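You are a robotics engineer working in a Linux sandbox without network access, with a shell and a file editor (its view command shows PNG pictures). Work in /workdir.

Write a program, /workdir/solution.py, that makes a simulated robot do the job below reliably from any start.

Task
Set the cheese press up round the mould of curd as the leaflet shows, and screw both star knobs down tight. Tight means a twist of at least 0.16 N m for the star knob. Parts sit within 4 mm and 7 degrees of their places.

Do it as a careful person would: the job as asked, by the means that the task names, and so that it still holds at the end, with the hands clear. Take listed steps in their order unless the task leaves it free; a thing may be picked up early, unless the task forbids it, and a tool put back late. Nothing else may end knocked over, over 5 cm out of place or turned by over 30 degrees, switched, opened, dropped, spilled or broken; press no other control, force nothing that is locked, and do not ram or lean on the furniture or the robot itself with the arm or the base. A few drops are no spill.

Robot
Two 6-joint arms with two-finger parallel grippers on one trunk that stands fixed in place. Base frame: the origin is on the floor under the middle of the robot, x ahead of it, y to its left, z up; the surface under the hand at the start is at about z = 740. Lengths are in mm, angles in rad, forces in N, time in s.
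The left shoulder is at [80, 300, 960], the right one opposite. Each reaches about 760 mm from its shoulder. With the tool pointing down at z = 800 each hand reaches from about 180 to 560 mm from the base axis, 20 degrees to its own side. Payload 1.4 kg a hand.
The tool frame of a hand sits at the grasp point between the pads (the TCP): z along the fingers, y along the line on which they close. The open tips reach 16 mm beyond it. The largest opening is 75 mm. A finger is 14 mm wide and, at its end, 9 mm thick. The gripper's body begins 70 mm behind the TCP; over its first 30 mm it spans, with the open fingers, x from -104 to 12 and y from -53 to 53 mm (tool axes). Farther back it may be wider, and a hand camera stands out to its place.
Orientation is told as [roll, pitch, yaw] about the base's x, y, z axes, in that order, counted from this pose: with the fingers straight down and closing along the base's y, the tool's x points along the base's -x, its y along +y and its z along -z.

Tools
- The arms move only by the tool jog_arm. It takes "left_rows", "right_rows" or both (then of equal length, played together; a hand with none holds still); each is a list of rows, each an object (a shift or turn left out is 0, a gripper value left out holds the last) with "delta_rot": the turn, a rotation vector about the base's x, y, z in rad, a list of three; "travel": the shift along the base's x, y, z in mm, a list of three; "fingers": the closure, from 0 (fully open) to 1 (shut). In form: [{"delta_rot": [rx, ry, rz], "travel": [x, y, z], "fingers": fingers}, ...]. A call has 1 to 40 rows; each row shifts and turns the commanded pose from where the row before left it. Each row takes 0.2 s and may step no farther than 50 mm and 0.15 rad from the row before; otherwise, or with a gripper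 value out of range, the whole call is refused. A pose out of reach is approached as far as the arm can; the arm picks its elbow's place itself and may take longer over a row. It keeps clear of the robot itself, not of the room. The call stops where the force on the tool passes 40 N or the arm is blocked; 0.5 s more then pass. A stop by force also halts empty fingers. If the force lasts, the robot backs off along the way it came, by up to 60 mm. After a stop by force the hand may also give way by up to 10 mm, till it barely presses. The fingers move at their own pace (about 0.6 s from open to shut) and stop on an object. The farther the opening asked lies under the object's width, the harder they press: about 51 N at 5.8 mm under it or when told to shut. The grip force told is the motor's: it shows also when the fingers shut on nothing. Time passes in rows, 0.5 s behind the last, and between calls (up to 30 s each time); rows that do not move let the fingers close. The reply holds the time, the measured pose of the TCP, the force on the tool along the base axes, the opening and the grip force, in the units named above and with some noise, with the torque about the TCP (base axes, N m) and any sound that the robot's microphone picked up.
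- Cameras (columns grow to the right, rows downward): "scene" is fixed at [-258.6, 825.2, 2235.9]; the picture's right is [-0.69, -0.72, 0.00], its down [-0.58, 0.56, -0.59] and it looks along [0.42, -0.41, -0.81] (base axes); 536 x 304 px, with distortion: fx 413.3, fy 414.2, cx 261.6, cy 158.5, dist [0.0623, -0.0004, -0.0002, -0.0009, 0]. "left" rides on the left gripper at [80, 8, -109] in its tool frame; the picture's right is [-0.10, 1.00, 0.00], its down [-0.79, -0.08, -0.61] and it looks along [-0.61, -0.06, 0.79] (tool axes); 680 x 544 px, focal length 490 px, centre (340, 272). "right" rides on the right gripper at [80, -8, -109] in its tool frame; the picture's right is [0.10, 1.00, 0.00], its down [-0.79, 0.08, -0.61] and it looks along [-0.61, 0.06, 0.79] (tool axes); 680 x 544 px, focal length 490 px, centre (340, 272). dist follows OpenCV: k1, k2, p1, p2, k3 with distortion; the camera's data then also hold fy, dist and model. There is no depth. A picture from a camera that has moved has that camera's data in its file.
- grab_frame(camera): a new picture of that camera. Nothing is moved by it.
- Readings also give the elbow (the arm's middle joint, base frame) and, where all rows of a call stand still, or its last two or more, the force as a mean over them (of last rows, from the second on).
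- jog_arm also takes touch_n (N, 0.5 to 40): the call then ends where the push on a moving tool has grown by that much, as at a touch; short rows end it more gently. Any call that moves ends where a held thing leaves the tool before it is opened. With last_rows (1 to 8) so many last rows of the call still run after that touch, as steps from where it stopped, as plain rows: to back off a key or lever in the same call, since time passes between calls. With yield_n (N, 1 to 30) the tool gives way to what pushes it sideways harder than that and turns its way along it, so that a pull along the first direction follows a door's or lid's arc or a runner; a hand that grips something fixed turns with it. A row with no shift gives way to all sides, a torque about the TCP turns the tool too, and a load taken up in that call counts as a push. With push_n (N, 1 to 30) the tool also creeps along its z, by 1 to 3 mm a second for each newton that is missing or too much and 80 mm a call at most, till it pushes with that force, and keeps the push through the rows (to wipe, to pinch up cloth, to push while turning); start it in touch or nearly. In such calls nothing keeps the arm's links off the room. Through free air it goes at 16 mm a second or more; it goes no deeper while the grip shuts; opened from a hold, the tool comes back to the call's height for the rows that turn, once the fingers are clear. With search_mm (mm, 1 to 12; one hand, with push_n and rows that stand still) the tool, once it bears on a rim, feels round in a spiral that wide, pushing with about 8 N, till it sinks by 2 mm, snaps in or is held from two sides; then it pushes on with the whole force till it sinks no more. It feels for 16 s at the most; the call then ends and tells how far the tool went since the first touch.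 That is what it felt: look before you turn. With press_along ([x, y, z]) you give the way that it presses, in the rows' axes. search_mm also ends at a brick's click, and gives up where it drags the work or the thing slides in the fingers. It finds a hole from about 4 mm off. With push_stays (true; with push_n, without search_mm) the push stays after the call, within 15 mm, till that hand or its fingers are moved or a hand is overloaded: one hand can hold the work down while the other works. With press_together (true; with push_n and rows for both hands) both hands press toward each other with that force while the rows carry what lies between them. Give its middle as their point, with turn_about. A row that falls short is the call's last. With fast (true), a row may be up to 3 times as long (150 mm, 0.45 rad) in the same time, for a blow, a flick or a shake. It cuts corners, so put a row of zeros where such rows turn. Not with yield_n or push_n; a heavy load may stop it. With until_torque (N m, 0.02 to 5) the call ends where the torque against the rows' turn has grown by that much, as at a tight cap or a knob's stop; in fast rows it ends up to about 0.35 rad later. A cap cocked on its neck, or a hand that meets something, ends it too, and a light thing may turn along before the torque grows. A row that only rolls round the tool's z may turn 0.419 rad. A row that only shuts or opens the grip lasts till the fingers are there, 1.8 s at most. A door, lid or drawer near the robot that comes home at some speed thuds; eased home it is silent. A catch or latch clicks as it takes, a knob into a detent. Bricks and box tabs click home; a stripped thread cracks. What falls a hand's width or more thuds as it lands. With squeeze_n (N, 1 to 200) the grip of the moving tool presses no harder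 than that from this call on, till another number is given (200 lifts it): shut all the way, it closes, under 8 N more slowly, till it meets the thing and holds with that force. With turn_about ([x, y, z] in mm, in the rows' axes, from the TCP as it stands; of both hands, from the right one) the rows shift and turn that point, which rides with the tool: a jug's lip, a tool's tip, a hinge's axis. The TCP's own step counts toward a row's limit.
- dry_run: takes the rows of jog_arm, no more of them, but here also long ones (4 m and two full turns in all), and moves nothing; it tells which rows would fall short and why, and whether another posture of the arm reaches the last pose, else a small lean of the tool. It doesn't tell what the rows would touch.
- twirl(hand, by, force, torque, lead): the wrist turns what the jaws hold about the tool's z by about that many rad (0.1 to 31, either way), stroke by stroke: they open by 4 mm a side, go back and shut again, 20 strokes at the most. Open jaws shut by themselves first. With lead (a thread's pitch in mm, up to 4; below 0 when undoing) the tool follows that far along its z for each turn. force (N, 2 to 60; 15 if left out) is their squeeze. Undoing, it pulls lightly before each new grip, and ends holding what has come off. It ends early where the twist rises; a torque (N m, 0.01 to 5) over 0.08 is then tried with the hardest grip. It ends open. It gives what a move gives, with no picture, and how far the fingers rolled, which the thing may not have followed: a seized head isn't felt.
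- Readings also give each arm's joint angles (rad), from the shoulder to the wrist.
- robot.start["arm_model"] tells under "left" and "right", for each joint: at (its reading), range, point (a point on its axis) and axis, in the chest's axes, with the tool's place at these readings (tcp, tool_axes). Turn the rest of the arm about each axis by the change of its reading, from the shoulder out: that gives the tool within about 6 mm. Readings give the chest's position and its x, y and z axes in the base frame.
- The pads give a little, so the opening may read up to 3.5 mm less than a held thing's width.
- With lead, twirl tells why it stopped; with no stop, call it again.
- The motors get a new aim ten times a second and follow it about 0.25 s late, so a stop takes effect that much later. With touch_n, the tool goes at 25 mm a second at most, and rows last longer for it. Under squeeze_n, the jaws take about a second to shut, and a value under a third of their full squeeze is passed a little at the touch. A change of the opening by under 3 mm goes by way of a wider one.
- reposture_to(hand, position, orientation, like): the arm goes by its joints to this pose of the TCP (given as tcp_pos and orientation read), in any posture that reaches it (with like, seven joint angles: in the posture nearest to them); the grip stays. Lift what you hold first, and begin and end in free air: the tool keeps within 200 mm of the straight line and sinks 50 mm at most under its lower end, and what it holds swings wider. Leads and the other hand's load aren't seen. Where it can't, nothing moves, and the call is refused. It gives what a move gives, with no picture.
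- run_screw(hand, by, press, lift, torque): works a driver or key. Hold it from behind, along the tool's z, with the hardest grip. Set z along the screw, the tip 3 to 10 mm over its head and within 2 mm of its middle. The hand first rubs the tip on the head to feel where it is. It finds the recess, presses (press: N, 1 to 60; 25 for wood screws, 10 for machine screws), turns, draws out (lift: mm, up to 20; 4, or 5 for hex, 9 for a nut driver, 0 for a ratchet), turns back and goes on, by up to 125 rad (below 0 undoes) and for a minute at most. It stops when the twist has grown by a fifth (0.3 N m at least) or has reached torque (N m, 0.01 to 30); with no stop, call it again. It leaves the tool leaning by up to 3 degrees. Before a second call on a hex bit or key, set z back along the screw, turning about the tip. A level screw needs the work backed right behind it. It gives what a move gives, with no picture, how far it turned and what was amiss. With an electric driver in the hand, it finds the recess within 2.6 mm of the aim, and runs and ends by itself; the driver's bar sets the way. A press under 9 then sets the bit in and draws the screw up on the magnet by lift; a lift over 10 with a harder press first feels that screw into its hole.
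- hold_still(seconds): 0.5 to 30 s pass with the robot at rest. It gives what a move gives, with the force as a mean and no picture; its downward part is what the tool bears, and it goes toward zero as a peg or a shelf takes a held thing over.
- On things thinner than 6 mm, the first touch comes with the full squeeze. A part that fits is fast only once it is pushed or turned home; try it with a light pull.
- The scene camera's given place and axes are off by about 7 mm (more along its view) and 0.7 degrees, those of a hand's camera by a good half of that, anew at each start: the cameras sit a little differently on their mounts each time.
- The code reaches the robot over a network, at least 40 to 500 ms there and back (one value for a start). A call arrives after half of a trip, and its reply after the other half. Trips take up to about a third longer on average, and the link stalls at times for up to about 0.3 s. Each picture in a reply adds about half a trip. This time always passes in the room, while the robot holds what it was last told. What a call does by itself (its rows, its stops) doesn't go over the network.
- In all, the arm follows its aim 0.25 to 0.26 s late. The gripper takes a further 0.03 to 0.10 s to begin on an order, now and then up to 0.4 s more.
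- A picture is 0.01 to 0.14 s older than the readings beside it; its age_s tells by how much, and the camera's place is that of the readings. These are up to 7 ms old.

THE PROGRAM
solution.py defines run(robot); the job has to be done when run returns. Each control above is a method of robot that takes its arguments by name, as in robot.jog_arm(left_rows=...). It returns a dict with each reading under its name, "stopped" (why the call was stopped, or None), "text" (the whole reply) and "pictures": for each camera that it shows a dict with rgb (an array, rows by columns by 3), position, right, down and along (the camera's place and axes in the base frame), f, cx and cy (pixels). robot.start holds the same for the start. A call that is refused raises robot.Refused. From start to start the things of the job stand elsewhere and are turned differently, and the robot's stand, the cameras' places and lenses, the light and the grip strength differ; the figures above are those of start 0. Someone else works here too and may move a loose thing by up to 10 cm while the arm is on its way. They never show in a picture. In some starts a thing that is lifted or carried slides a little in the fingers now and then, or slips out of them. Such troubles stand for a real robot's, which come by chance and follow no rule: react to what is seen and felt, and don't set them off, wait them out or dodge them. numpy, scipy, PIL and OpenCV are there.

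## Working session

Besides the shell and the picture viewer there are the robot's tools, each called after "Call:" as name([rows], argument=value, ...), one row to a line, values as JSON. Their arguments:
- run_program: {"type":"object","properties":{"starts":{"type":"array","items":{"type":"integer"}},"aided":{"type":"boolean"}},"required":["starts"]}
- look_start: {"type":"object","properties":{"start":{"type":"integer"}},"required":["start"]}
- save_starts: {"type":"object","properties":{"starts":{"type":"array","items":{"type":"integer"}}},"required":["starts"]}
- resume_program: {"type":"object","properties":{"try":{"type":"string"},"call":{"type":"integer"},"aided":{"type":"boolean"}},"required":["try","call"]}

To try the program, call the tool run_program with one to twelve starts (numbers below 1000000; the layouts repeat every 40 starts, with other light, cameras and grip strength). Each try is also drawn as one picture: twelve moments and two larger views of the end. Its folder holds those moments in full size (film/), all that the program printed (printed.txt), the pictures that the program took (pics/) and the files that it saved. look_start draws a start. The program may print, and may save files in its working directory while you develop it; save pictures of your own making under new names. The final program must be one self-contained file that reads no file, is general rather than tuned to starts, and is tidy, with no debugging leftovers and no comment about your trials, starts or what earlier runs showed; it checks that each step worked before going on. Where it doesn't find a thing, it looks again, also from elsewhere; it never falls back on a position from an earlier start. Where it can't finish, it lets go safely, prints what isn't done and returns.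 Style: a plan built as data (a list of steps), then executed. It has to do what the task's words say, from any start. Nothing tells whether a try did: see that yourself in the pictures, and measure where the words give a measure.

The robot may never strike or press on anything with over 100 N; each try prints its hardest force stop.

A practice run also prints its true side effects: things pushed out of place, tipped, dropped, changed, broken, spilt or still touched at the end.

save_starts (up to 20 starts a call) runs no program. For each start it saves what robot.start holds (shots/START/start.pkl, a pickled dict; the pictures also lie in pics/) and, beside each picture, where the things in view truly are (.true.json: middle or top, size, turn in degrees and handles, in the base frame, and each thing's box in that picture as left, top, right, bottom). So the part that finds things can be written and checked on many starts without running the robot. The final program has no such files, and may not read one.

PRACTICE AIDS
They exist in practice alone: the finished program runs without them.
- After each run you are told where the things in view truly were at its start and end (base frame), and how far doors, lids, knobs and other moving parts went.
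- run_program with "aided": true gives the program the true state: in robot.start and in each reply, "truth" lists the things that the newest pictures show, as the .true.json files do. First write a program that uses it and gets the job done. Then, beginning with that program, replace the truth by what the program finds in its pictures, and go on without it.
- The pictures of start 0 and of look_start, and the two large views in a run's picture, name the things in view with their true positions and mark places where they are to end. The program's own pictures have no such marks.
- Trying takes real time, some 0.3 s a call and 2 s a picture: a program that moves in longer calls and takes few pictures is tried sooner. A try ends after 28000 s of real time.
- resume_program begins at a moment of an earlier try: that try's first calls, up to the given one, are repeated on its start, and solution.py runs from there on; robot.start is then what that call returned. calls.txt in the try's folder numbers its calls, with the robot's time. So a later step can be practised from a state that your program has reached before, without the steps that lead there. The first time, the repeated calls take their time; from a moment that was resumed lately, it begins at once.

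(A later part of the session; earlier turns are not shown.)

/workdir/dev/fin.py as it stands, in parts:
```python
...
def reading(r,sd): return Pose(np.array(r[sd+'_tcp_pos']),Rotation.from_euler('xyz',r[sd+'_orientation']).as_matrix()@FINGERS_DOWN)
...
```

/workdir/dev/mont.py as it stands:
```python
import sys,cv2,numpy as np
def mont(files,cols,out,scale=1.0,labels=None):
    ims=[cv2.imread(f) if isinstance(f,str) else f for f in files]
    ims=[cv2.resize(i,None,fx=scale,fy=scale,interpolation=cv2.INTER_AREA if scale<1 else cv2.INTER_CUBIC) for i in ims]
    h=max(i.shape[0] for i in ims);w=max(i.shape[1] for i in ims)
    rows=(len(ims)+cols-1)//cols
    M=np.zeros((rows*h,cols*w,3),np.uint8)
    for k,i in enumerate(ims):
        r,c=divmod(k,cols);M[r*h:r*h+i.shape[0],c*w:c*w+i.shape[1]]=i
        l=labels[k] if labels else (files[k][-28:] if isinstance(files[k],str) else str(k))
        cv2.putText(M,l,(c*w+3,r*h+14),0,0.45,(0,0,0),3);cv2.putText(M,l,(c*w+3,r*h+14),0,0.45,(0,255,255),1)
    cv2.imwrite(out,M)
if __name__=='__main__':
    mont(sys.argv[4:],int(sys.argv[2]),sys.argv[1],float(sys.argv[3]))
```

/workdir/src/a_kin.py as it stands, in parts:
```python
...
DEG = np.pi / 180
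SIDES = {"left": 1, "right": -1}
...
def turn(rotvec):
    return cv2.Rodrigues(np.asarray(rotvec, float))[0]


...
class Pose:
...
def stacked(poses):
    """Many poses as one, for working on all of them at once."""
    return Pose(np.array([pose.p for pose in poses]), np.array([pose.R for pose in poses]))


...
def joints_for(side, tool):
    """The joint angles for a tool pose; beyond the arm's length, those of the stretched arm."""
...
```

View /workdir/runs/018_start58/film.png

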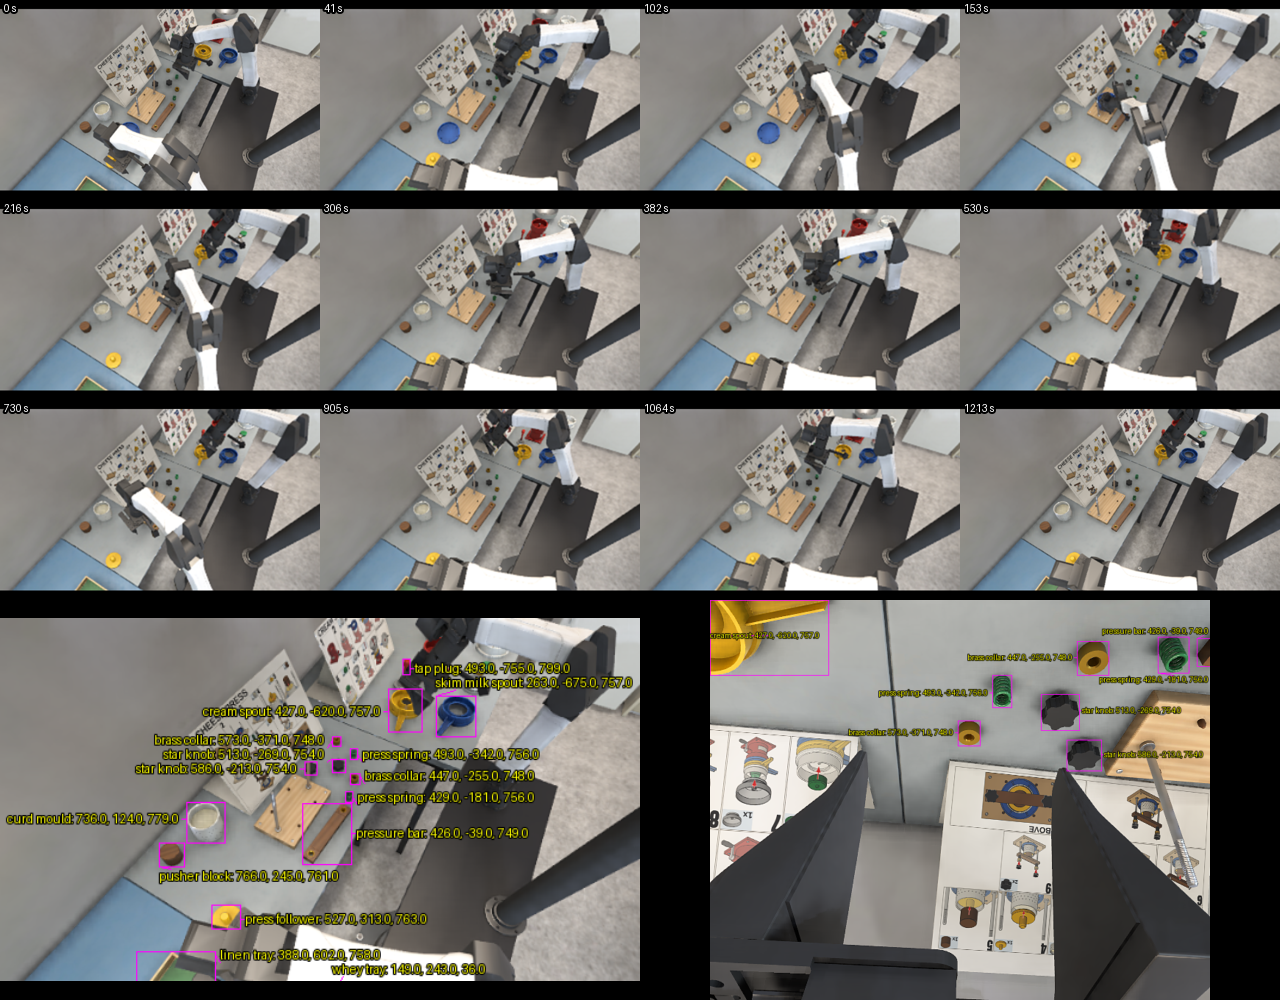

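```bash
cd /workdir; export OMP_NUM_THREADS=1; cat dev/a2.py; cat > dev/b3.py <<'EOF'
from fin import *
def table(d):
    L=pickle.load(open(f'/workdir/runs/{d}/log.pkl','rb'));out={s:[] for s in SIDES}
    cmd={s:reading(L[0][2],s) for s in SIDES};q={s:joints_for(s,cmd[s]) for s in SIDES};valid={s:True for s in SIDES}
    for n,(name,kw,r) in enumerate(L):
        if name!='jog_arm': continue
        s='left' if 'left_rows' in kw else 'right';P=[cmd[s]]
        for row in kw[s+'_rows']: P.append(Pose(P[-1].p+row.get('travel',np.zeros(3)),turn(row.get('delta_rot',np.zeros(3)))@P[-1].R))
        cmd[s]=P[-1];Q=joints_for(s,stacked(P));now=joints_for(s,reading(r,s))
        if r['stopped']: valid[s]=False
        if valid[s]: out[s].append(dict(n=n,Q=Q,q0=q[s],q=now,lag=Q[-1]-now,w=r[s+'_gripper_width'],F=r[s+'_wrist_force'],T=r[s+'_torque'],ff=r[s+'_finger_force'],kw={k:v for k,v in kw.items() if 'rows' not in k}))
        q[s]=now
    return out
if __name__=='__main__':
    T=table(sys.argv[1])[sys.argv[2]];np.set_printoptions(precision=1,formatter={'float':lambda x:f'{x:6.1f}'})
    for e in T:
        if int(sys.argv[3])<=e['n']<=int(sys.argv[4]): print(e['n'],'dcmd',(e['Q'][-1]-e['Q'][0])/DEG,'dq',(e['q']-e['q0'])/DEG,'lag',e['lag']/DEG,'L' if e['ff']>5 else '')
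EOF
python dev/b3.py 018_start58 left 20 105
```

```text
from fin import *
def track(run):
    """rows of (n, side, q_cmd before, q_cmd after, q before, q after, rows, kw, reply)"""
    L=pickle.load(open(glob.glob(f'/workdir/runs/{run}*')[0]+'/log.pkl','rb'));out=[]
    cmd={sd:reading(L[0][2],sd) for sd in SIDES};last=L[0][2]
    for n,(name,kw,r) in enumerate(L):
        if name!='jog_arm': continue
        sd='left' if 'left_rows' in kw else 'right';c0=c=cmd[sd];path=[c]
        for row in kw[sd+'_rows']:
            c=Pose(c.p+row.get('travel',0),turn(row.get('delta_rot',[0,0,0]))@c.R);path.append(c)
        plain=not r['stopped'] and not {'push_n','yield_n'}&set(kw) and 'out of reach' not in r['text']
        out.append(dict(n=n,sd=sd,path=np.array([joints_for(sd,p) for p in path]),q0=joints_for(sd,reading(last,sd)),q1=joints_for(sd,reading(r,sd)),kw=kw,r=r,plain=plain,d=c.p-c0.p,lag=reading(r,sd).p-c.p))
        cmd[sd]=c if plain else reading(r,sd);last=r
    return out
if __name__=='__main__':
    np.set_printoptions(precision=1)
    for e in track(sys.argv[1]):
        if int(sys.argv[2])<=e['n']<=int(sys.argv[3]):
            f=lambda v:' '.join(f'{x*1000:6.1f}' for x in v)
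            print(e['n'],e['sd'][0],'P' if e['plain'] else '-',f"{len(e['path'])-1:2d}",'dcmd',f((e['path'][-1]-e['path'][0]).clip(-.999,.999)),'| dq',f((e['q1']-e['q0']).clip(-.999,.999)),'| lag',f(e['q1']-e['path'][-1]))
35 dcmd [  42.1   38.4  -34.1    9.0    6.4   22.1] dq [  42.6   38.4  -34.4    8.9    6.4   22.7] lag [  -0.2    0.2   -0.3    0.3   -0.2   -0.3] 
37 dcmd [  -8.5    2.5    5.1  -27.4    0.2   -0.5] dq [  -8.4    3.0    4.2  -26.9    0.1   -0.5] lag [  -0.3   -0.3    0.7   -0.2   -0.2   -0.3] 
39 dcmd [ -12.7   -3.2    5.2   -2.1    0.2   -0.4] dq [ -13.0   -2.8    5.5   -2.3   -0.1   -0.9] lag [   0.1   -0.6    0.4    0.0    0.1    0.2] 
41 dcmd [   0.3   -8.9    3.6   25.2    0.4    0.5] dq [   0.5   -9.2    4.2   24.7    0.7    1.0] lag [  -0.2   -0.3   -0.3    0.5   -0.2   -0.3] 
43 dcmd [  44.4   10.2  -15.5    5.2   -1.0    1.0] dq [  44.3    9.9  -15.5    5.3   -1.1    0.8] lag [  -0.1    0.0   -0.2    0.4   -0.2   -0.1] 
45 dcmd [ -26.4   18.8  -19.4    1.0    0.4   -0.8] dq [ -26.5   17.2  -17.5    0.1    0.2   -1.3] lag [  -0.0    1.6   -2.2    1.2    0.1    0.3] 
47 dcmd [  -4.6  -22.7   87.3 -111.8    7.7    6.0] dq [  -4.2  -20.9   84.6 -110.8    7.9    6.3] lag [  -0.4   -0.2    0.5    0.2   -0.1    0.0] 
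48 dcmd [   0.0    0.0    0.0    0.0    0.0    0.0] dq [  -0.0   -0.0    0.2    0.1    0.1    0.0] lag [  -0.4   -0.2    0.4    0.1   -0.2   -0.0] 
50 dcmd [  -1.6   10.1   -8.9   -1.7   -0.8   -0.9] dq [  -1.9    9.6   -8.3   -1.6   -1.0   -0.9] lag [  -0.1    0.4   -0.3    0.0    0.1   -0.1] 
52 dcmd [   0.3    0.5   -0.7    0.0    0.2   -0.1] dq [   0.1    0.1   -0.7    0.3    0.1   -0.0] lag [   0.1    0.7   -0.3   -0.2    0.2   -0.2] 
53 dcmd [   0.2    0.4    0.0   -0.2    0.2   -0.1] dq [   0.3    0.7    0.1   -0.7    0.5    0.0] lag [   0.1    0.4   -0.4    0.2   -0.1   -0.3] 
54 dcmd [   0.0    0.0    0.0    0.0    0.0    0.0] dq [   0.1   -0.1   -0.0    0.2    0.2   -0.1] lag [  -0.0    0.5   -0.3    0.0   -0.3   -0.2] L
55 dcmd [  -0.0   -5.3    0.0    5.3   -0.0   -0.0] dq [   0.1   -4.4   -0.2    6.1    0.2   -0.1] lag [  -0.1   -0.4   -0.1   -0.8   -0.5   -0.1] L
57 dcmd [  29.1   11.9  -35.4   33.9   30.5   29.2] dq [  29.1   10.7  -34.2   34.1   30.4   28.7] lag [  -0.2    0.7   -1.3   -0.9   -0.3    0.4] L
59 dcmd [   0.0    1.2   -1.0    0.1   -0.5    1.4] dq [   0.0    1.7   -1.6   -0.2   -0.7    1.4] lag [  -0.2    0.2   -0.7   -0.7   -0.2    0.4] L
61 dcmd [   0.0   -0.4    0.6    0.2    0.1    0.1] dq [  -0.1   -0.0    0.3   -0.0   -0.1    0.4] lag [  -0.1   -0.2   -0.4   -0.5    0.0    0.1] L
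63 dcmd [  -0.0   -0.1    0.3   -0.1    0.1   -0.3] dq [   0.0    0.0    0.1   -0.1    0.1   -0.3] lag [  -0.2   -0.4   -0.2   -0.5    0.1    0.1] L
64 dcmd [   0.0    2.8    0.7   -3.5    0.0    0.0] dq [   0.0    1.7    0.5   -4.1    0.0    0.0] lag [  -0.1    0.7   -0.1    0.2    0.1    0.1] L
65 dcmd [   0.0    1.2    0.0    0.7    0.0   -0.0] dq [   0.0    0.5    0.2   -0.7   -0.1    0.1] lag [  -0.1    1.4   -0.3    1.6    0.2   -0.1] L
66 dcmd [  -0.0   -0.4   -3.3    3.6   -0.0   -0.0] dq [   0.1    0.4   -2.9    5.4   -0.0    0.3] lag [  -0.2    0.7   -0.7   -0.1    0.2   -0.3] L
67 dcmd [  -0.0   -2.3   -0.6    2.9   -0.0   -0.0] dq [  -0.1   -0.5   -0.7    2.8    0.1    0.0] lag [  -0.2   -1.0   -0.6   -0.1    0.1   -0.4] L
68 dcmd [   0.0   -1.6   -0.2    0.1   -0.1   -0.0] dq [  -0.1   -1.7   -0.5    0.7    0.0   -0.4] lag [  -0.1   -0.9   -0.2   -0.6   -0.0    0.0] L
69 dcmd [  -0.1   -0.8    3.1   -3.1    0.0   -0.1] dq [  -0.0   -1.0    3.4   -3.3   -0.3   -0.3] lag [  -0.1   -0.7   -0.5   -0.5    0.3    0.2] L
71 dcmd [   0.5    0.6   -1.1    1.7    1.4   -0.1] dq [   0.3    0.0   -0.8    2.0    1.0    0.1] lag [  -0.0   -0.2   -0.8   -0.7    0.6    0.1] L
73 dcmd [   0.1    0.9   -0.4   -0.5    0.3   -0.0] dq [   0.0    0.6   -0.6   -0.2    0.1   -0.0] lag [   0.1    0.1   -0.6   -1.0    0.9    0.1] L
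75 dcmd [   0.0    3.5    0.9   -4.3    0.0    0.0] dq [   0.0    3.2    0.1   -5.1    1.0   -0.0] lag [   0.1    0.4    0.2   -0.2   -0.2    0.2] L
76 dcmd [   0.0    0.3    0.7    0.8   -1.0    0.1] dq [  -0.1    0.1    0.4   -1.0   -0.2   -0.2] lag [   0.2    0.6    0.5    1.5   -0.9    0.4] L
77 dcmd [  -0.5    0.2   -3.8    3.3   -0.3   -0.5] dq [  -0.5    0.6   -3.1    5.0   -0.8   -0.2] lag [   0.2    0.3   -0.2   -0.1   -0.4    0.2] L
78 dcmd [  -0.0   -2.3   -0.6    2.9   -0.0   -0.0] dq [   0.1   -0.8   -0.8    3.4    0.0    0.1] lag [   0.1   -1.2   -0.0   -0.6   -0.5    0.0] L
79 dcmd [  -0.2   -1.4   -0.0   -0.5   -0.1   -0.1] dq [  -0.1   -1.3   -0.5    0.1   -0.6   -0.3] lag [  -0.0   -1.3    0.4   -1.2    0.1    0.2] L
80 dcmd [   0.2   -1.5    3.4   -2.2    0.5    0.3] dq [   0.1   -1.6    3.4   -3.0   -0.0   -0.0] lag [   0.0   -1.2    0.4   -0.5    0.6    0.5] L
82 dcmd [  -0.1    0.6   -0.6    0.8    0.2    0.2] dq [  -0.0    0.0   -0.2    0.7    0.1    0.2] lag [  -0.1   -0.6   -0.0   -0.4    0.7    0.5] L
84 dcmd [  -0.2    0.6   -0.0   -0.5   -0.0   -0.0] dq [  -0.1    0.1    0.0   -0.2   -0.1   -0.0] lag [  -0.2   -0.1   -0.1   -0.7    0.7    0.5] L
86 dcmd [  -0.1    0.5    0.4   -0.7   -0.1    0.0] dq [  -0.0    0.4   -0.0   -0.6    0.0   -0.0] lag [  -0.3   -0.1    0.3   -0.8    0.6    0.6] L
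87 dcmd [   0.0    3.3    0.7   -4.0    0.0    0.0] dq [  -0.1    2.5    0.8   -4.8    0.2   -0.2] lag [  -0.1    0.6    0.3    0.1    0.5    0.8] L
88 dcmd [   0.2    0.8   -0.1    0.9   -0.1    0.2] dq [   0.1    0.3   -0.5    0.8    0.2    0.3] lag [  -0.0    1.1    0.7    0.1    0.2    0.7] L
89 dcmd [  -0.3   -0.4   -2.2    2.4   -0.2   -0.3] dq [  -0.1   -0.2   -1.0    2.5   -0.2   -0.2] lag [  -0.2    0.9   -0.5    0.0    0.2    0.6] L
90 dcmd [  -0.0   -2.4   -0.6    3.0   -0.0   -0.0] dq [  -0.0   -0.2   -0.6    1.8   -0.1    0.1] lag [  -0.2   -1.2   -0.5    1.3    0.3    0.5] L
91 dcmd [  -0.0   -2.1   -0.2    1.3    0.1   -0.1] dq [   0.0   -2.5   -0.2    3.0   -0.6    0.0] lag [  -0.2   -0.8   -0.5   -0.4    0.9    0.4] L
92 dcmd [   0.3   -0.3    1.8   -2.6    0.5    0.2] dq [   0.2   -0.3    1.6   -3.2    0.3   -0.1] lag [  -0.2   -0.8   -0.3    0.2    1.1    0.7] L
94 dcmd [  -0.1   -0.5    1.2    0.1    0.1    0.2] dq [  -0.1   -0.3    0.3    0.1   -0.5   -0.0] lag [  -0.2   -1.0    0.5    0.2    1.6    0.9] L
96 dcmd [  -0.1   -0.1    1.1   -0.4    0.4    0.2] dq [   0.2   -0.4    1.1   -1.1    0.4    0.1] lag [  -0.5   -0.7    0.4    0.9    1.7    0.9] L
98 dcmd [  -0.3    0.3    0.2    0.4   -0.0    0.1] dq [  -0.0    0.1    0.3    0.2    0.1   -0.1] lag [  -0.8   -0.5    0.3    1.1    1.6    1.1] L
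99 dcmd [   0.0    3.2    0.8   -4.0    0.0    0.0] dq [   0.1    1.8    0.7   -3.3    0.5    0.4] lag [  -0.8    1.0    0.4    0.3    1.1    0.7] L
100 dcmd [  -0.1    1.5   -0.0   -0.7   -0.5   -0.4] dq [   0.2    0.8    0.0   -1.7    1.3    0.1] lag [  -1.1    1.7    0.4    1.3   -0.7    0.2] L
101 dcmd [  -0.2   -1.3   -1.9    3.1   -0.1   -0.2] dq [  -0.1   -0.1   -1.1    2.8   -0.2   -0.1] lag [  -1.1    0.5   -0.5    1.7   -0.5    0.1] L
102 dcmd [  -0.0   -2.2   -0.6    2.7   -0.0   -0.0] dq [  -0.1   -0.7   -1.0    3.6   -1.0    0.4] lag [  -1.1   -1.0    0.0    0.8    0.4   -0.3] L
103 dcmd [   0.1   -1.5    0.4   -0.8    0.9   -0.4] dq [  -0.1   -1.0    0.5    0.9   -0.3   -0.9] lag [  -1.0   -1.4   -0.1   -1.0    1.6    0.2] L
104 dcmd [ -23.7    6.3  -47.1   73.6  -38.4  -33.0] dq [ -24.8    4.4  -46.2   71.7  -36.6  -32.9] lag [   0.1    0.4   -1.0    0.9   -0.2    0.1] L
105 dcmd [   1.2   -0.0    3.9   -1.0   -1.0   -1.2] dq [   1.2    0.8    2.6   -0.0   -0.9   -1.0] lag [   0.2   -0.4    0.2   -0.1   -0.3   -0.1] L
```

```bash
cd /workdir; ls; wc -l src/*.py; cat src/i_hand.py
```

```text
dev
pics
runs
shots
solution.py
src
src_v014
start0
  200 src/a_kin.py
  176 src/b_shapes.py
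  116 src/c_parts.py
  181 src/d_vision.py
  116 src/e_calib.py
   73 src/f_find.py
  149 src/g_room.py
  253 src/h_plan.py
  125 src/i_hand.py
  442 src/j_job.py
 1831 total


# ---------------------------------------------------------------- one arm

class Hand:
    """An arm with its gripper and camera. Its poses are those that the tool truly has."""

    def __init__(self, robot, side, room):
        self.robot, self.side, self.room = robot, side, room
        self.note(robot.start)
        self.model = ArmModel(side)
        self.grey = table_grey(robot.start["pictures"][side]["rgb"])
        self.load = self.held = None  # the thing in the grip, and its pose in the tool's frame
        self.rest = Pose(np.array([330, 390 * SIDES[side], 1010.0]), tool_axes(0, 20 * DEG))

    def note(self, reply):
        axes = Rotation.from_euler("xyz", reply[self.side + "_orientation"]).as_matrix() @ FINGERS_DOWN
        self.reading = Pose(np.array(reply[self.side + "_tcp_pos"], float), axes)
        self.joints, self.opening = joints_for(self.side, self.reading), reply[self.side + "_gripper_width"]

    @property
    def pose(self):
        return self.model.true_tool(self.joints)

    def view_of(self, picture):
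        return View(picture, self.model, self.joints, self.opening, self.grey)

    def look(self):
        return self.view_of(self.robot.grab_frame(camera=self.side)["pictures"][self.side])

    def jog(self, rows, **options):
        """Plays rows; returns why they were stopped, if they were."""
        for first in range(0, len(rows), 40):
            reply = self.robot.jog_arm(**{self.side + "_rows": rows[first:first + 40]}, **options)
            self.note(reply)
            if self.load and (self.opening < 0.4 * self.load.part.width or "left the tool" in (reply["stopped"] or "")):
                self.lose_load()
            if reply["stopped"]:
                return reply["stopped"]
        return None

    def lose_load(self):
        thing, self.load = self.load, None
        self.room.things.remove(thing)
        self.room.lost[thing.part] = (self.pose @ self.held).p * LEVEL + UP * TABLE
        raise Trouble(f"the {thing.part.name} slipped out of the {self.side} hand")

    def rows(self, poses, since=None):
        """Rows through the poses. They count from where the tool is, which makes up for its lag, or from since."""
        aims = forward(self.side, self.model.joints(stacked([since or self.pose, *poses])))[0]
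        return [{"travel": (aims.p[k + 1] - aims.p[k]).tolist(), "delta_rot": rotvec(aims.R[k + 1] @ aims.R[k].T).tolist()}
                for k in range(len(poses))]

    def push(self, *corners, step=30, **options):
        """Moves through the corners; returns why it stopped early, if it did."""
        poses = [pose for a, b in zip([self.pose, *corners], corners) for pose in [*a.way_to(b, step, 0.11), b]]
        return self.jog(self.rows(poses), **options)

    def press(self, goal, tries=2):
        """Moves gently toward a pose from which something may keep it, then eases off; returns how far it is off.

        The joints' friction can hold the tool back as a touch does, but not on a second try.
        """
        strain = np.zeros(3)
        for _ in range(tries):
            stopped = self.push(goal, step=4, touch_n=15)
            miss = self.pose.p - goal.p
            strain = 0 * miss if stopped else strain + miss
            if abs(miss[2]) < 3:
                return miss
        self.jog(self.rows([goal.shifted(0.7 * strain)], goal))
        return miss

    def sweep(self, arc, opening, pace=0.14, **options):
        """Sets the fingers and follows an arc from its first pose on; returns why it stopped early, if it did."""
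        poses = [pose for a, b in zip(arc, arc[1:]) for pose in a.way_to(b, 30, pace)]
        return self.jog([{"fingers": 1 - opening / 75}, *self.rows(poses, arc[0]), {}], **options)

    def off(self, pose):
        return np.linalg.norm(pose.p - self.pose.p)

    def at_height(self, z):
        return self.pose.shifted(UP * (z - self.pose.p[2]))

    def move(self, *corners, **options):
        """Moves through free air."""
        stopped = self.push(*corners, **options)
        if not stopped and self.off(corners[-1]) > 7:
            self.push(corners[-1], touch_n=14)
        if stopped or self.off(corners[-1]) > 10:
            raise Trouble(f"the {self.side} hand was stopped: {stopped or 'something is in its way'}")

    def settle(self, pose, within):
        for _ in range(2):
            if self.off(pose) > within:
                self.move(pose)

    def open_to(self, opening, **options):
        return self.jog([{"fingers": 1 - opening / 75}, {}], **options)

    def travel(self, goal, opening=None):
        """Takes the hand and its load to a pose by a way that touches nothing."""
        balls = hand_balls(self.side, self.opening)
        if self.load:
            balls = with_load(balls, self.load.part, self.held)
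        corners = route(self.model, self.pose, goal, balls, self.room.obstacles(self.load) + [TABLE_TOP])
        if not corners:
            raise Trouble(f"the {self.side} hand has no clear way")
        self.move(*corners, step=25 if self.load else 38)
        if opening is not None and abs(opening - self.opening) > 1:
            self.open_to(opening)

    def look_at(self, point, yaw, tilt, distance, roll=0.0, without=None):
        """A view of a point, as near as may be from the wished direction; None if the arm has none."""
        for tool in islice(viewpoints(self.model, self.room, point, yaw, tilt, distance, roll, without), 3):
            try:
                self.travel(tool, 75)
                return self.look()
            except Trouble:
                continue
        return None

    def park(self):
        if self.off(self.rest) > 30:
            self.travel(self.rest)
```

```bash
cd /workdir; cat src/j_job.py
```

```text
# ---------------------------------------------------------------- the job

def rod_name(at):
    return {0: "", 1: " on the left rod", -1: " on the right rod"}[np.sign(at[1])]


@dataclass
class Fit:
    """A step that brings one part to its place, given in the press's frame."""
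    part: Part
    seat: float  # the height of its underside when it is home
    entry: float  # the height from which on it is guided
    at: tuple = (0, 0)
    on: Part = None  # the part that centres it, if that is not the press itself
    yaw: float = 0.0
    press: float = 3.0  # how far below the seat the hand aims
    play: tuple = (3.2, 4.5, 3.5 * DEG)  # how far it may be off sideways and in height, and lean

    @property
    def rise(self):
        return self.entry - self.seat

    def __str__(self):
        return f"fit the {self.part.name}{rod_name(self.at)}"

    def attempt(self, job):
        return job.bring(self)


@dataclass
class Tighten:
    """A step that screws one knob down."""
    at: tuple
    seat: float = 199.5
    pitch: float = 2.1
    torque: float = 0.3

    def __str__(self):
        return f"tighten the knob{rod_name(self.at)}"

    def attempt(self, job):
        return job.screw_down(self)


# Until the knobs hold it, the bar can rock on the block, and with it all that is on the rods.
ROCKING = (6, 13, 12 * DEG)
PLAN = [
    Fit(TRAY, seat=22, entry=36),
    Fit(MOULD, seat=27, entry=45, on=TRAY),
    Fit(FOLLOWER, seat=80, entry=105, on=MOULD),
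    Fit(BLOCK, seat=91, entry=126, on=FOLLOWER),
    Fit(BAR, seat=BLOCK_TOP, entry=ROD_TOP, yaw=90 * DEG, press=0, play=ROCKING),
    *[Fit(SPRING, seat=151, entry=ROD_TOP, at=at, press=-2, play=ROCKING) for at in RODS],
    *[Fit(COLLAR, seat=183, entry=ROD_TOP, at=at, press=-2, play=ROCKING) for at in RODS],
    *[Fit(KNOB, seat=209, entry=ROD_TOP + 1, at=at, press=7, play=(6, 6, 6 * DEG)) for at in RODS],
    *[Tighten(at) for at in RODS],
]
PARTS = (MOULD, TRAY, BAR, FOLLOWER, BLOCK, KNOB, COLLAR, SPRING)
# Heading toward the robot's middle, tilt and roll (all in degrees), and distance
PRESS_VIEWS = [(35, 20, 0, 420), (0, 20, 0, 380), (65, 10, 0, 360), (35, 35, 20, 350), (20, 5, -25, 350),
               (70, 30, -15, 400), (50, 25, 10, 470)]
# Points of the table in the press's frame, y toward the hand's own side
SURVEY = [(-60, 200), (110, 230), (110, 360), (-70, 360), (-150, 40)]
# Where the tries at fitting a part are aimed: along and across the tool's heading
AIMS = [(0, 0), (-2.5, 0), (3, 0), (0, 3), (0, -3)]


def tool_for(hand, near, goal):
    """The tool pose, turned about like near, that holds the load upright at goal."""
    axes = near.R @ hand.held.R
    yaw = heading(turn(np.cross(axes[:, 2], UP)) @ axes[:, 0])
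    if hand.load.part is BAR:
        yaw += wrap(heading(goal.R[:, 0]) - yaw, np.pi)
    return Pose(goal.p, yawed(yaw)) @ hand.held.inverse()


class Job:
    def __init__(self, robot):
        self.robot, self.room = robot, Room()
        self.hands = {side: Hand(robot, side, self.room) for side in SIDES}
        self.models = {side: hand.model for side, hand in self.hands.items()}
        self.tried = []  # the manners in which the part of the present step was carried

    def use(self, side):
        """The hand of one side, with the other one out of its way."""
        for hand in self.hands.values():
            if hand.side != side:
                hand.park()
        return self.hands[side]

    # ---- finding things

    def get_bearings(self):
        """Finds the press and the leaflet, and calibrates both arms on the press."""
        room, models, sightings = self.room, list(self.models.values()), []
        first_views = {side: hand.view_of(self.robot.start["pictures"][side]) for side, hand in self.hands.items()}
        for hand in self.hands.values():
            hand.move(Pose(hand.pose.p + UP * 115, tool_axes(heading(-hand.pose.R[:, 0]), 18 * DEG)))
        for side in SIDES:
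            hand, count = self.use(side), 0
            fingers = [sight_fingers(first_views[side])]
            for yaw, tilt, roll, distance in PRESS_VIEWS:
                middle = room.press.p if room.press else np.array([480, 0, TABLE])
                view = count < 5 and hand.look_at(middle + UP * 22, -SIDES[side] * yaw * DEG, tilt * DEG, distance,
                                                  SIDES[side] * roll * DEG)
                if view:
                    fingers += [sight_fingers(view)] if sum(map(bool, fingers)) < 2 else []
                    view.place()
                    rough = find_board(view) or room.press
                    seen = rough and sight_press(view, rough)
                    if seen:
                        sightings, count = sightings + [seen] + [found for found in fingers if found
                                                                 and found not in sightings], count + 1
                        room.press, misses = calibrate(models, sightings, room.press or rough)
            if count < 3 or not any(fingers):
                raise Trouble(f"the {side} camera did not find the press and its own fingers")
        room.press = calibrate(models, [seen for seen, miss in zip(sightings, misses) if miss < 3.5], room.press)[0]
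        views = [seen.view for seen in sightings if seen.of_press]
        for view in views:
            view.place()
        frontal = sorted(views, key=lambda view: -view.camera.R[0, 2])[:3]
        room.fixtures = [STAND, Body(PRESS, room.press), Body(NEIGHBOURS, room.press),
                         Body(LEAFLET, find_leaflet(frontal, room.press))]
        for view in views[::2]:
            self.scan(view)

    def scan(self, view):
        for part in PARTS:
            self.room.update(view, part)

    def survey(self, done=lambda: False, swing=0.0):
        """Looks over the table on both sides of the press, from above all that may stand there."""
        for side in sorted(SIDES, key=lambda side: -self.hands[side].off(self.hands[side].rest)):
            for x, y in SURVEY:
                if not done():
                    point = self.room.press.world([x, y * SIDES[side], 20])
                    self.room.fixtures.append(UNSEEN_PARTS)
                    try:
                        view = self.use(side).look_at(point, heading(point - arm_base(side)) + swing, 5 * DEG, 330)
                    finally:
                        self.room.fixtures.pop()
                    if view:
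                        self.scan(view)

    def look_closely(self, point, distance, without=None):
        side = "left" if point[1] + 0.3 * self.room.press.p[1] > 0 else "right"
        view = self.use(side).look_at(point, heading(point - arm_base(side)), 5 * DEG, distance, without=without)
        if view:
            self.scan(view)

    def find(self, step):
        """The loose thing for a step, freshly measured from close by."""
        part, room = step.part, self.room
        if part in room.lost:
            self.look_closely(room.lost.pop(part), 320)
        for swing in (0, 40, -40, 0):
            if not room.loose(part):
                self.survey(lambda: room.loose(part), swing * DEG)
            if room.loose(part):
                thing = min(room.loose(part), key=lambda thing: thing.doubt * 20 - np.sign(step.at[1]) * thing.pose.p[1])
                if thing.pose.p[2] < TABLE + 10:
                    self.look_closely(thing.pose.p + UP * part.height / 2, 220 + part.radius, thing)
                if thing in room.things:
                    return thing
        raise Trouble(f"no {part.name} was found")

    # ---- measuring at close range

    def sight_load(self, hand, view):
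        """Measures how the load sits in the fingers, where it may have slid or swung; tells whether it was seen."""
        part, others = hand.load.part, self.room.in_sight(hand.load)
        pose, frame = view.tool @ hand.held, Pose(view.tool.world(PAD), view.tool.R)
        match = match_part(view, part, [pose], [3, 0.8, 3, 0.02, 0.05, 0.02], others, frame)
        if not match or match.score < 0.65:
            guesses = all_ways_round(part, pose.shifted(-UP * 5))
            slid = match_part(view, part, guesses, [8, 1, 8, 0.03, 0.2, 0.03], others, frame)
            match = slid if slid and (not match or slid.score > match.score + 0.06) else match
        if match:
            hand.held = view.tool.inverse() @ match.pose
        return bool(match)

    def sight_assembly(self, view, before=()):
        """How the press appears to be moved in a view, which is how far the arm's model is off there."""
        matches = fit_widely(view, Group(self.room.assembly()), [ORIGIN], [2.5] * 3 + [0.005] * 3, before, view.camera)
        best = max(matches, key=lambda match: match.merit)
        return best.pose if best.score > 0.35 else ORIGIN

    def sight_placed(self, view, thing, guess):
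        """Where a thing near a guessed pose on the press is, in the room and as the view has it; None if unseen."""
        part = thing.part
        shift = self.sight_assembly(view, [Body(part.shape, guess)])
        others = [Body(body.shape, shift @ body.pose) for body in self.room.in_sight(thing)]
        spread = [2.5, 2.5, 3, 0.03, 0.03, resting_spread(part, 2.5)[5]]
        match = match_part(view, part, all_ways_round(part, shift @ guess), spread, others)
        return match and (shift.inverse() @ match.pose, match.pose)

    # ---- handling things

    def take(self, hand, thing, option, lift):
        """Grips a thing and lifts it; tells whether it sits well in the fingers."""
        part, planned, tool = thing.part, thing.pose, option.tool
        hand.travel(tool.shifted(option.way_out), wide_open(part))
        for reach in (7, 2.5):
            match = match_part(hand.look().between_fingers(), part, all_ways_round(part, thing.pose),
                               resting_spread(part, reach), self.room.in_sight(thing))
            if match and np.linalg.norm(match.pose.p - thing.pose.p) < 2.3 * reach:
                thing.pose, tool = match.pose, option.tool.shifted(match.pose.p - planned.p)
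                if 0 < part.period <= np.pi:
                    tool = tool.swung(wrap(rotvec(match.pose.R @ planned.R.T)[2], part.period), match.pose.p)
            elif hand.off(tool) > 20:
                thing.doubt += 4
                raise Trouble(f"the {part.name} is not where it was")
            if hand.off(tool) > 20:
                hand.move(tool.shifted(0.7 * option.way_out), tool, step=10)
            else:
                hand.settle(tool, 1.6)
        hand.open_to(0, squeeze_n=200)
        if not 0.4 * part.width < hand.opening < part.width + 6:
            hand.open_to(wide_open(part))
            hand.move(option.tool.shifted(option.way_out))
            raise Trouble(f"the fingers missed the {part.name}")
        hand.load, hand.held = thing, hand.pose.inverse() @ thing.pose
        hand.held.p[1] = tool.local(thing.pose.p)[1]
        gripped = hand.held.local(PAD)
        hand.push(hand.pose.shifted(UP * lift), step=10)
        return self.sight_load(hand, hand.look().between_fingers()) and hand.held.local(PAD)[2] - gripped[2] < 7

    def let_go(self, hand, way_out, height):
        thing, hand.load = hand.load, None
        pose = hand.pose @ hand.held
        thing.pose = upright(*pose.p[:2], height, heading(pose.R[:, 0]))
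        hand.open_to(KNOB_OPEN if thing.part is KNOB else just_open(thing.part))
        hand.move(hand.pose.shifted(way_out), step=12)

    def option_for(self, hand, goal, rise):
        """The best way to leave the load at goal, as it now sits in the fingers."""
        return best_option(hand.model, self.room, hand.load, goal, hand.held.inverse(), rise + HOVER, False)

    def set_down(self, hand, spot, option):
        """Leaves the load at a spot where it stands freely."""
        hand.travel(tool_for(hand, option.tool, spot).shifted(UP * 16))
        self.sight_load(hand, hand.look().between_fingers())
        tool = tool_for(hand, option.tool, spot)
        hand.move(tool.shifted(UP * 8))
        hand.press(tool.shifted(-UP * 3))
        self.let_go(hand, option.way_out, spot.p[2])

    def line_up(self, hand, near, goal, rise, aim):
        """Brings the load just over its way in by sight; returns the tool's pose for the load at goal.

        A leaning tool yields outward when it bears down, so it stops a little short.
        """
        across = unit(near.R[:, 1] * LEVEL)
        bias = aim[0] * np.cross(across, UP) + aim[1] * across - 2 * near.R[:, 2] * LEVEL
        hand.travel(tool_for(hand, near, goal).shifted(UP * (rise + HOVER)))
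        for look in range(3):
            view = hand.look().between_fingers()
            self.sight_load(hand, view)
            load = Body(hand.load.part.shape, view.tool @ hand.held)
            tool = tool_for(hand, near, self.sight_assembly(view, [load]) @ goal)
            off = hand.pose.p - tool.p - bias - UP * rise
            if look and np.hypot(*off[:2]) < 1.2 and lean(load.pose.R) < 1.5 * DEG:
                break
            if off[2] < 2:
                hand.move(hand.pose.shifted(UP * (HOVER - off[2])))
            hand.move(tool.shifted(bias + UP * min(hand.pose.p[2] - tool.p[2], rise + 9 - look)))
        return tool

    def lower(self, hand, tool, step):
        """Lowers a load that is lined up, a long way in two stages; tells whether it goes in."""
        if step.rise > 20:
            miss = hand.press(hand.at_height(tool.p[2] + step.rise - 14))
            self.sight_load(hand, hand.look().between_fingers())
            if miss[2] > 6 or np.hypot(*miss[:2]) > 6 or lean((hand.pose @ hand.held).R) > 8 * DEG:
                return False
        hand.press(hand.at_height(tool.p[2] - step.press))
        return hand.pose.p[2] - tool.p[2] < step.play[1]

    def insert(self, hand, step, goal, option):
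        """Lowers the load into its place, shifts it to the very middle and lets go of it."""
        way_in = self.way_in(step, goal)
        for aim in AIMS:
            tool = self.line_up(hand, option.tool, way_in, step.rise, aim)
            if self.lower(hand, tool, step):
                for _ in range(2):
                    off = (hand.pose.p - tool.p + way_in.p - goal.p) * LEVEL
                    if step.entry < ROD_TOP and np.linalg.norm(off) > 1:
                        hand.push(hand.pose.shifted(-off), touch_n=15)
                return self.let_go(hand, option.way_out, goal.p[2])
            hand.move(hand.at_height(tool.p[2] + step.rise + HOVER), step=10)
        raise Trouble(f"the {step.part.name} does not go in")

    def start_thread(self, hand, step, goal, option):
        """Sets a knob on its rod, gives it a first turn and lets go once a light pull shows that it has caught."""
        near = tool_for(hand, option.tool, goal)
        grip = upright(*goal.p, heading(near.R[:, 1]) - np.pi / 2).inverse() @ near
        yaws = turning_room(hand.model, self.room.obstacles(hand.load), goal.p, grip)
        if len(yaws) < 5:
            raise Trouble(f"the {hand.side} hand has no room to turn the knob")
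        yaws = yaws[max(len(yaws) // 2 - 5, 0):][:11]
        for aim in AIMS:
            tool = self.line_up(hand, upright(*goal.p, yaws[0]) @ grip, goal, step.rise, aim)
            if np.hypot(*hand.press(hand.at_height(tool.p[2] - step.press), tries=1)[:2]) < 5:
                start, axis = hand.pose, (hand.pose @ hand.held).p
                hand.sweep([start] + [start.swung(yaw - yaws[0], axis).shifted(-UP * 4) for yaw in yaws], 0)
                if hand.press(hand.pose.shifted(UP * 20), tries=1)[2] < -15:
                    return self.let_go(hand, -hand.pose.R[:, 2] * 40, goal.p[2])
            hand.move(hand.at_height(tool.p[2] + step.rise + HOVER), step=10)
        raise Trouble("the knob does not catch the thread")

    def confirm(self, hand, thing, step, goal):
        """Looks whether a thing that was let go sits at goal, from other sides too if it does not seem to."""
        part, seen = thing.part, None
        guess = upright(*(goal.p + thing.pose.p) / 2, heading(thing.pose.R[:, 0]))
        facing = heading(goal.p - arm_base(hand.side))
        for swing, tilt in ((0, None), (0, 25), (30, 45), (-30, 10)):
            view = (hand.look_at(goal.p + UP * part.height, facing + swing * DEG, tilt * DEG, 230, without=thing)
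                    if tilt else hand.look().between_fingers())
            seen = (view and self.sight_placed(view, thing, guess)) or seen
            if seen:
                thing.pose, thing.doubt, off = seen[0], 1, seen[0].p - goal.p
                thing.fitted = all(np.less([np.hypot(*off[:2]), abs(off[2]), lean(thing.pose.R)], step.play))
                if thing.fitted:
                    return
        if seen:
            raise Trouble(f"the {part.name} does not sit right")
        self.room.things.remove(thing)
        self.room.lost[part] = goal.p * LEVEL + UP * TABLE
        raise Trouble(f"the {part.name} is not seen in its place")

    def way_in(self, step, goal):
        """The goal, moved some way toward the part that will guide the load there."""
        guides = [thing.pose.p for thing in self.room.things if thing.fitted and thing.part is step.on]
        return goal.shifted((np.mean([goal.p, *guides], axis=0) - goal.p) * LEVEL)

    def bring(self, step):
        """Carries a part one stage on its way; tells whether it is in its place now."""
        goal, thing = self.room.press @ upright(*step.at, step.seat, step.yaw), self.find(step)
        in_press, rise = np.linalg.norm((thing.pose.p - goal.p)[:2]) < 20, step.rise + HOVER
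        lift = max(goal.p[2] + rise - thing.pose.p[2], 10) if in_press else 27
        carry, end = plan_carry(self.models, self.room, thing, goal, lift, rise, self.tried)
        if not carry:
            thing.doubt += 3
            raise Trouble(f"no hand can bring the {step.part.name} to its place")
        hand = self.use(carry.side)
        if not self.take(hand, thing, carry.take, lift):
            raise Trouble(f"the {step.part.name} has slid in the fingers")
        self.tried.append(carry.manner)
        if end is not goal:
            self.set_down(hand, end, self.option_for(hand, end, 8) or carry.leave)
            return False
        option = self.option_for(hand, goal, step.rise) or carry.leave
        (self.start_thread if step.part is KNOB else self.insert)(hand, step, goal, option)
        self.confirm(hand, thing, step, goal)
        return True

    # ---- screwing

    def sight_knob(self, hand, knob):
        """Measures a knob's height on its rod; returns its place as this hand sees it, or None."""
        knob.fitted = False
        seen = self.sight_placed(hand.look().between_fingers(), knob, knob.pose)
        knob.fitted = True
        if seen:
            knob.pose = upright(*seen[0].p, heading(seen[0].R[:, 0]))
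        return seen and seen[1].p

    def screw_down(self, step):
        """Turns a knob stroke by stroke till it is down on its collar and twice withstands the full torque."""
        seat = self.room.press.world([*step.at, step.seat])
        knob = min((thing for thing in self.room.things if thing.part is KNOB and thing.fitted),
                   key=lambda thing: np.linalg.norm(thing.pose.p - seat))
        side, grip, yaws = plan_strokes(self.models, self.room, knob)
        if not yaws:
            raise Trouble("no hand has room to turn the knob")
        hand, stalls, advance = self.use(side), 0, step.pitch * (yaws[0] - yaws[-1]) / (2 * np.pi)
        hand.travel(upright(*knob.pose.p + UP * 20, yaws[0]) @ grip, KNOB_OPEN)
        place, stopped = knob.pose.p, None
        for stroke in range(int(24 / advance)):
            if stroke % 3 == 0 or stopped:
                seen = self.sight_knob(hand, knob)
                place = place if seen is None else seen
            left = knob.pose.p[2] - seat[2]
            if stalls >= 2 and left < 5:
                hand.move(hand.pose.shifted(UP * 22))
                return True
            arc = [upright(*place, yaw) @ grip for yaw in yaws]
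            hand.settle(arc[0], 2.2)
            stopped = hand.sweep(arc, 0, 0.07 if left < 4.5 else 0.14, until_torque=step.torque, squeeze_n=30)
            if stopped:
                turned_to = np.argmin([np.linalg.norm(pose.R - hand.pose.R) for pose in arc])
                arc = [*arc[:max(turned_to, 1)], hand.pose]
            else:
                place, knob.pose = place - UP * advance, knob.pose.shifted(-UP * min(advance, max(left, 0)))
            stalls = stalls + 1 if stopped and "torque" in stopped and len(arc) < 5 else 0
            hand.sweep(arc[::-1], KNOB_OPEN)
        raise Trouble("the knob does not come tight")

    # ---- the steps

    def put_back(self):
        """Sets whatever a hand still holds down where it lay on the table, or else on a free spot."""
        for hand in self.hands.values():
            if hand.load:
                home = upright(*hand.load.pose.p[:2], yaw=heading(hand.load.pose.R[:, 0]))
                for spot in [home] * int(hand.load.pose.p[2] < TABLE + 10) + free_spots(self.room, hand.load):
                    option = hand.load and self.option_for(hand, spot, 8)
                    if option:
                        with suppress(Trouble):
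                            self.set_down(hand, spot, option)

    def do(self, step):
        self.tried = []
        for _ in range(8):
            try:
                if step.attempt(self):
                    return
            except Trouble as trouble:
                print(f"While trying to {step}: {trouble}.")
                self.put_back()
        raise Trouble(f"it was not possible to {step}")

    def stand_back(self):
        self.put_back()
        for hand in self.hands.values():
            with suppress(Trouble):
                hand.park()


def run(robot):
    job, done = Job(robot), 0
    try:
        job.get_bearings()
        job.survey()
        for step in PLAN:
            job.do(step)
            done += 1
    except Trouble as trouble:
        print(f"Giving up: {trouble}. Not done: {'; '.join(map(str, PLAN[done:]))}.")
    job.stand_back()
```

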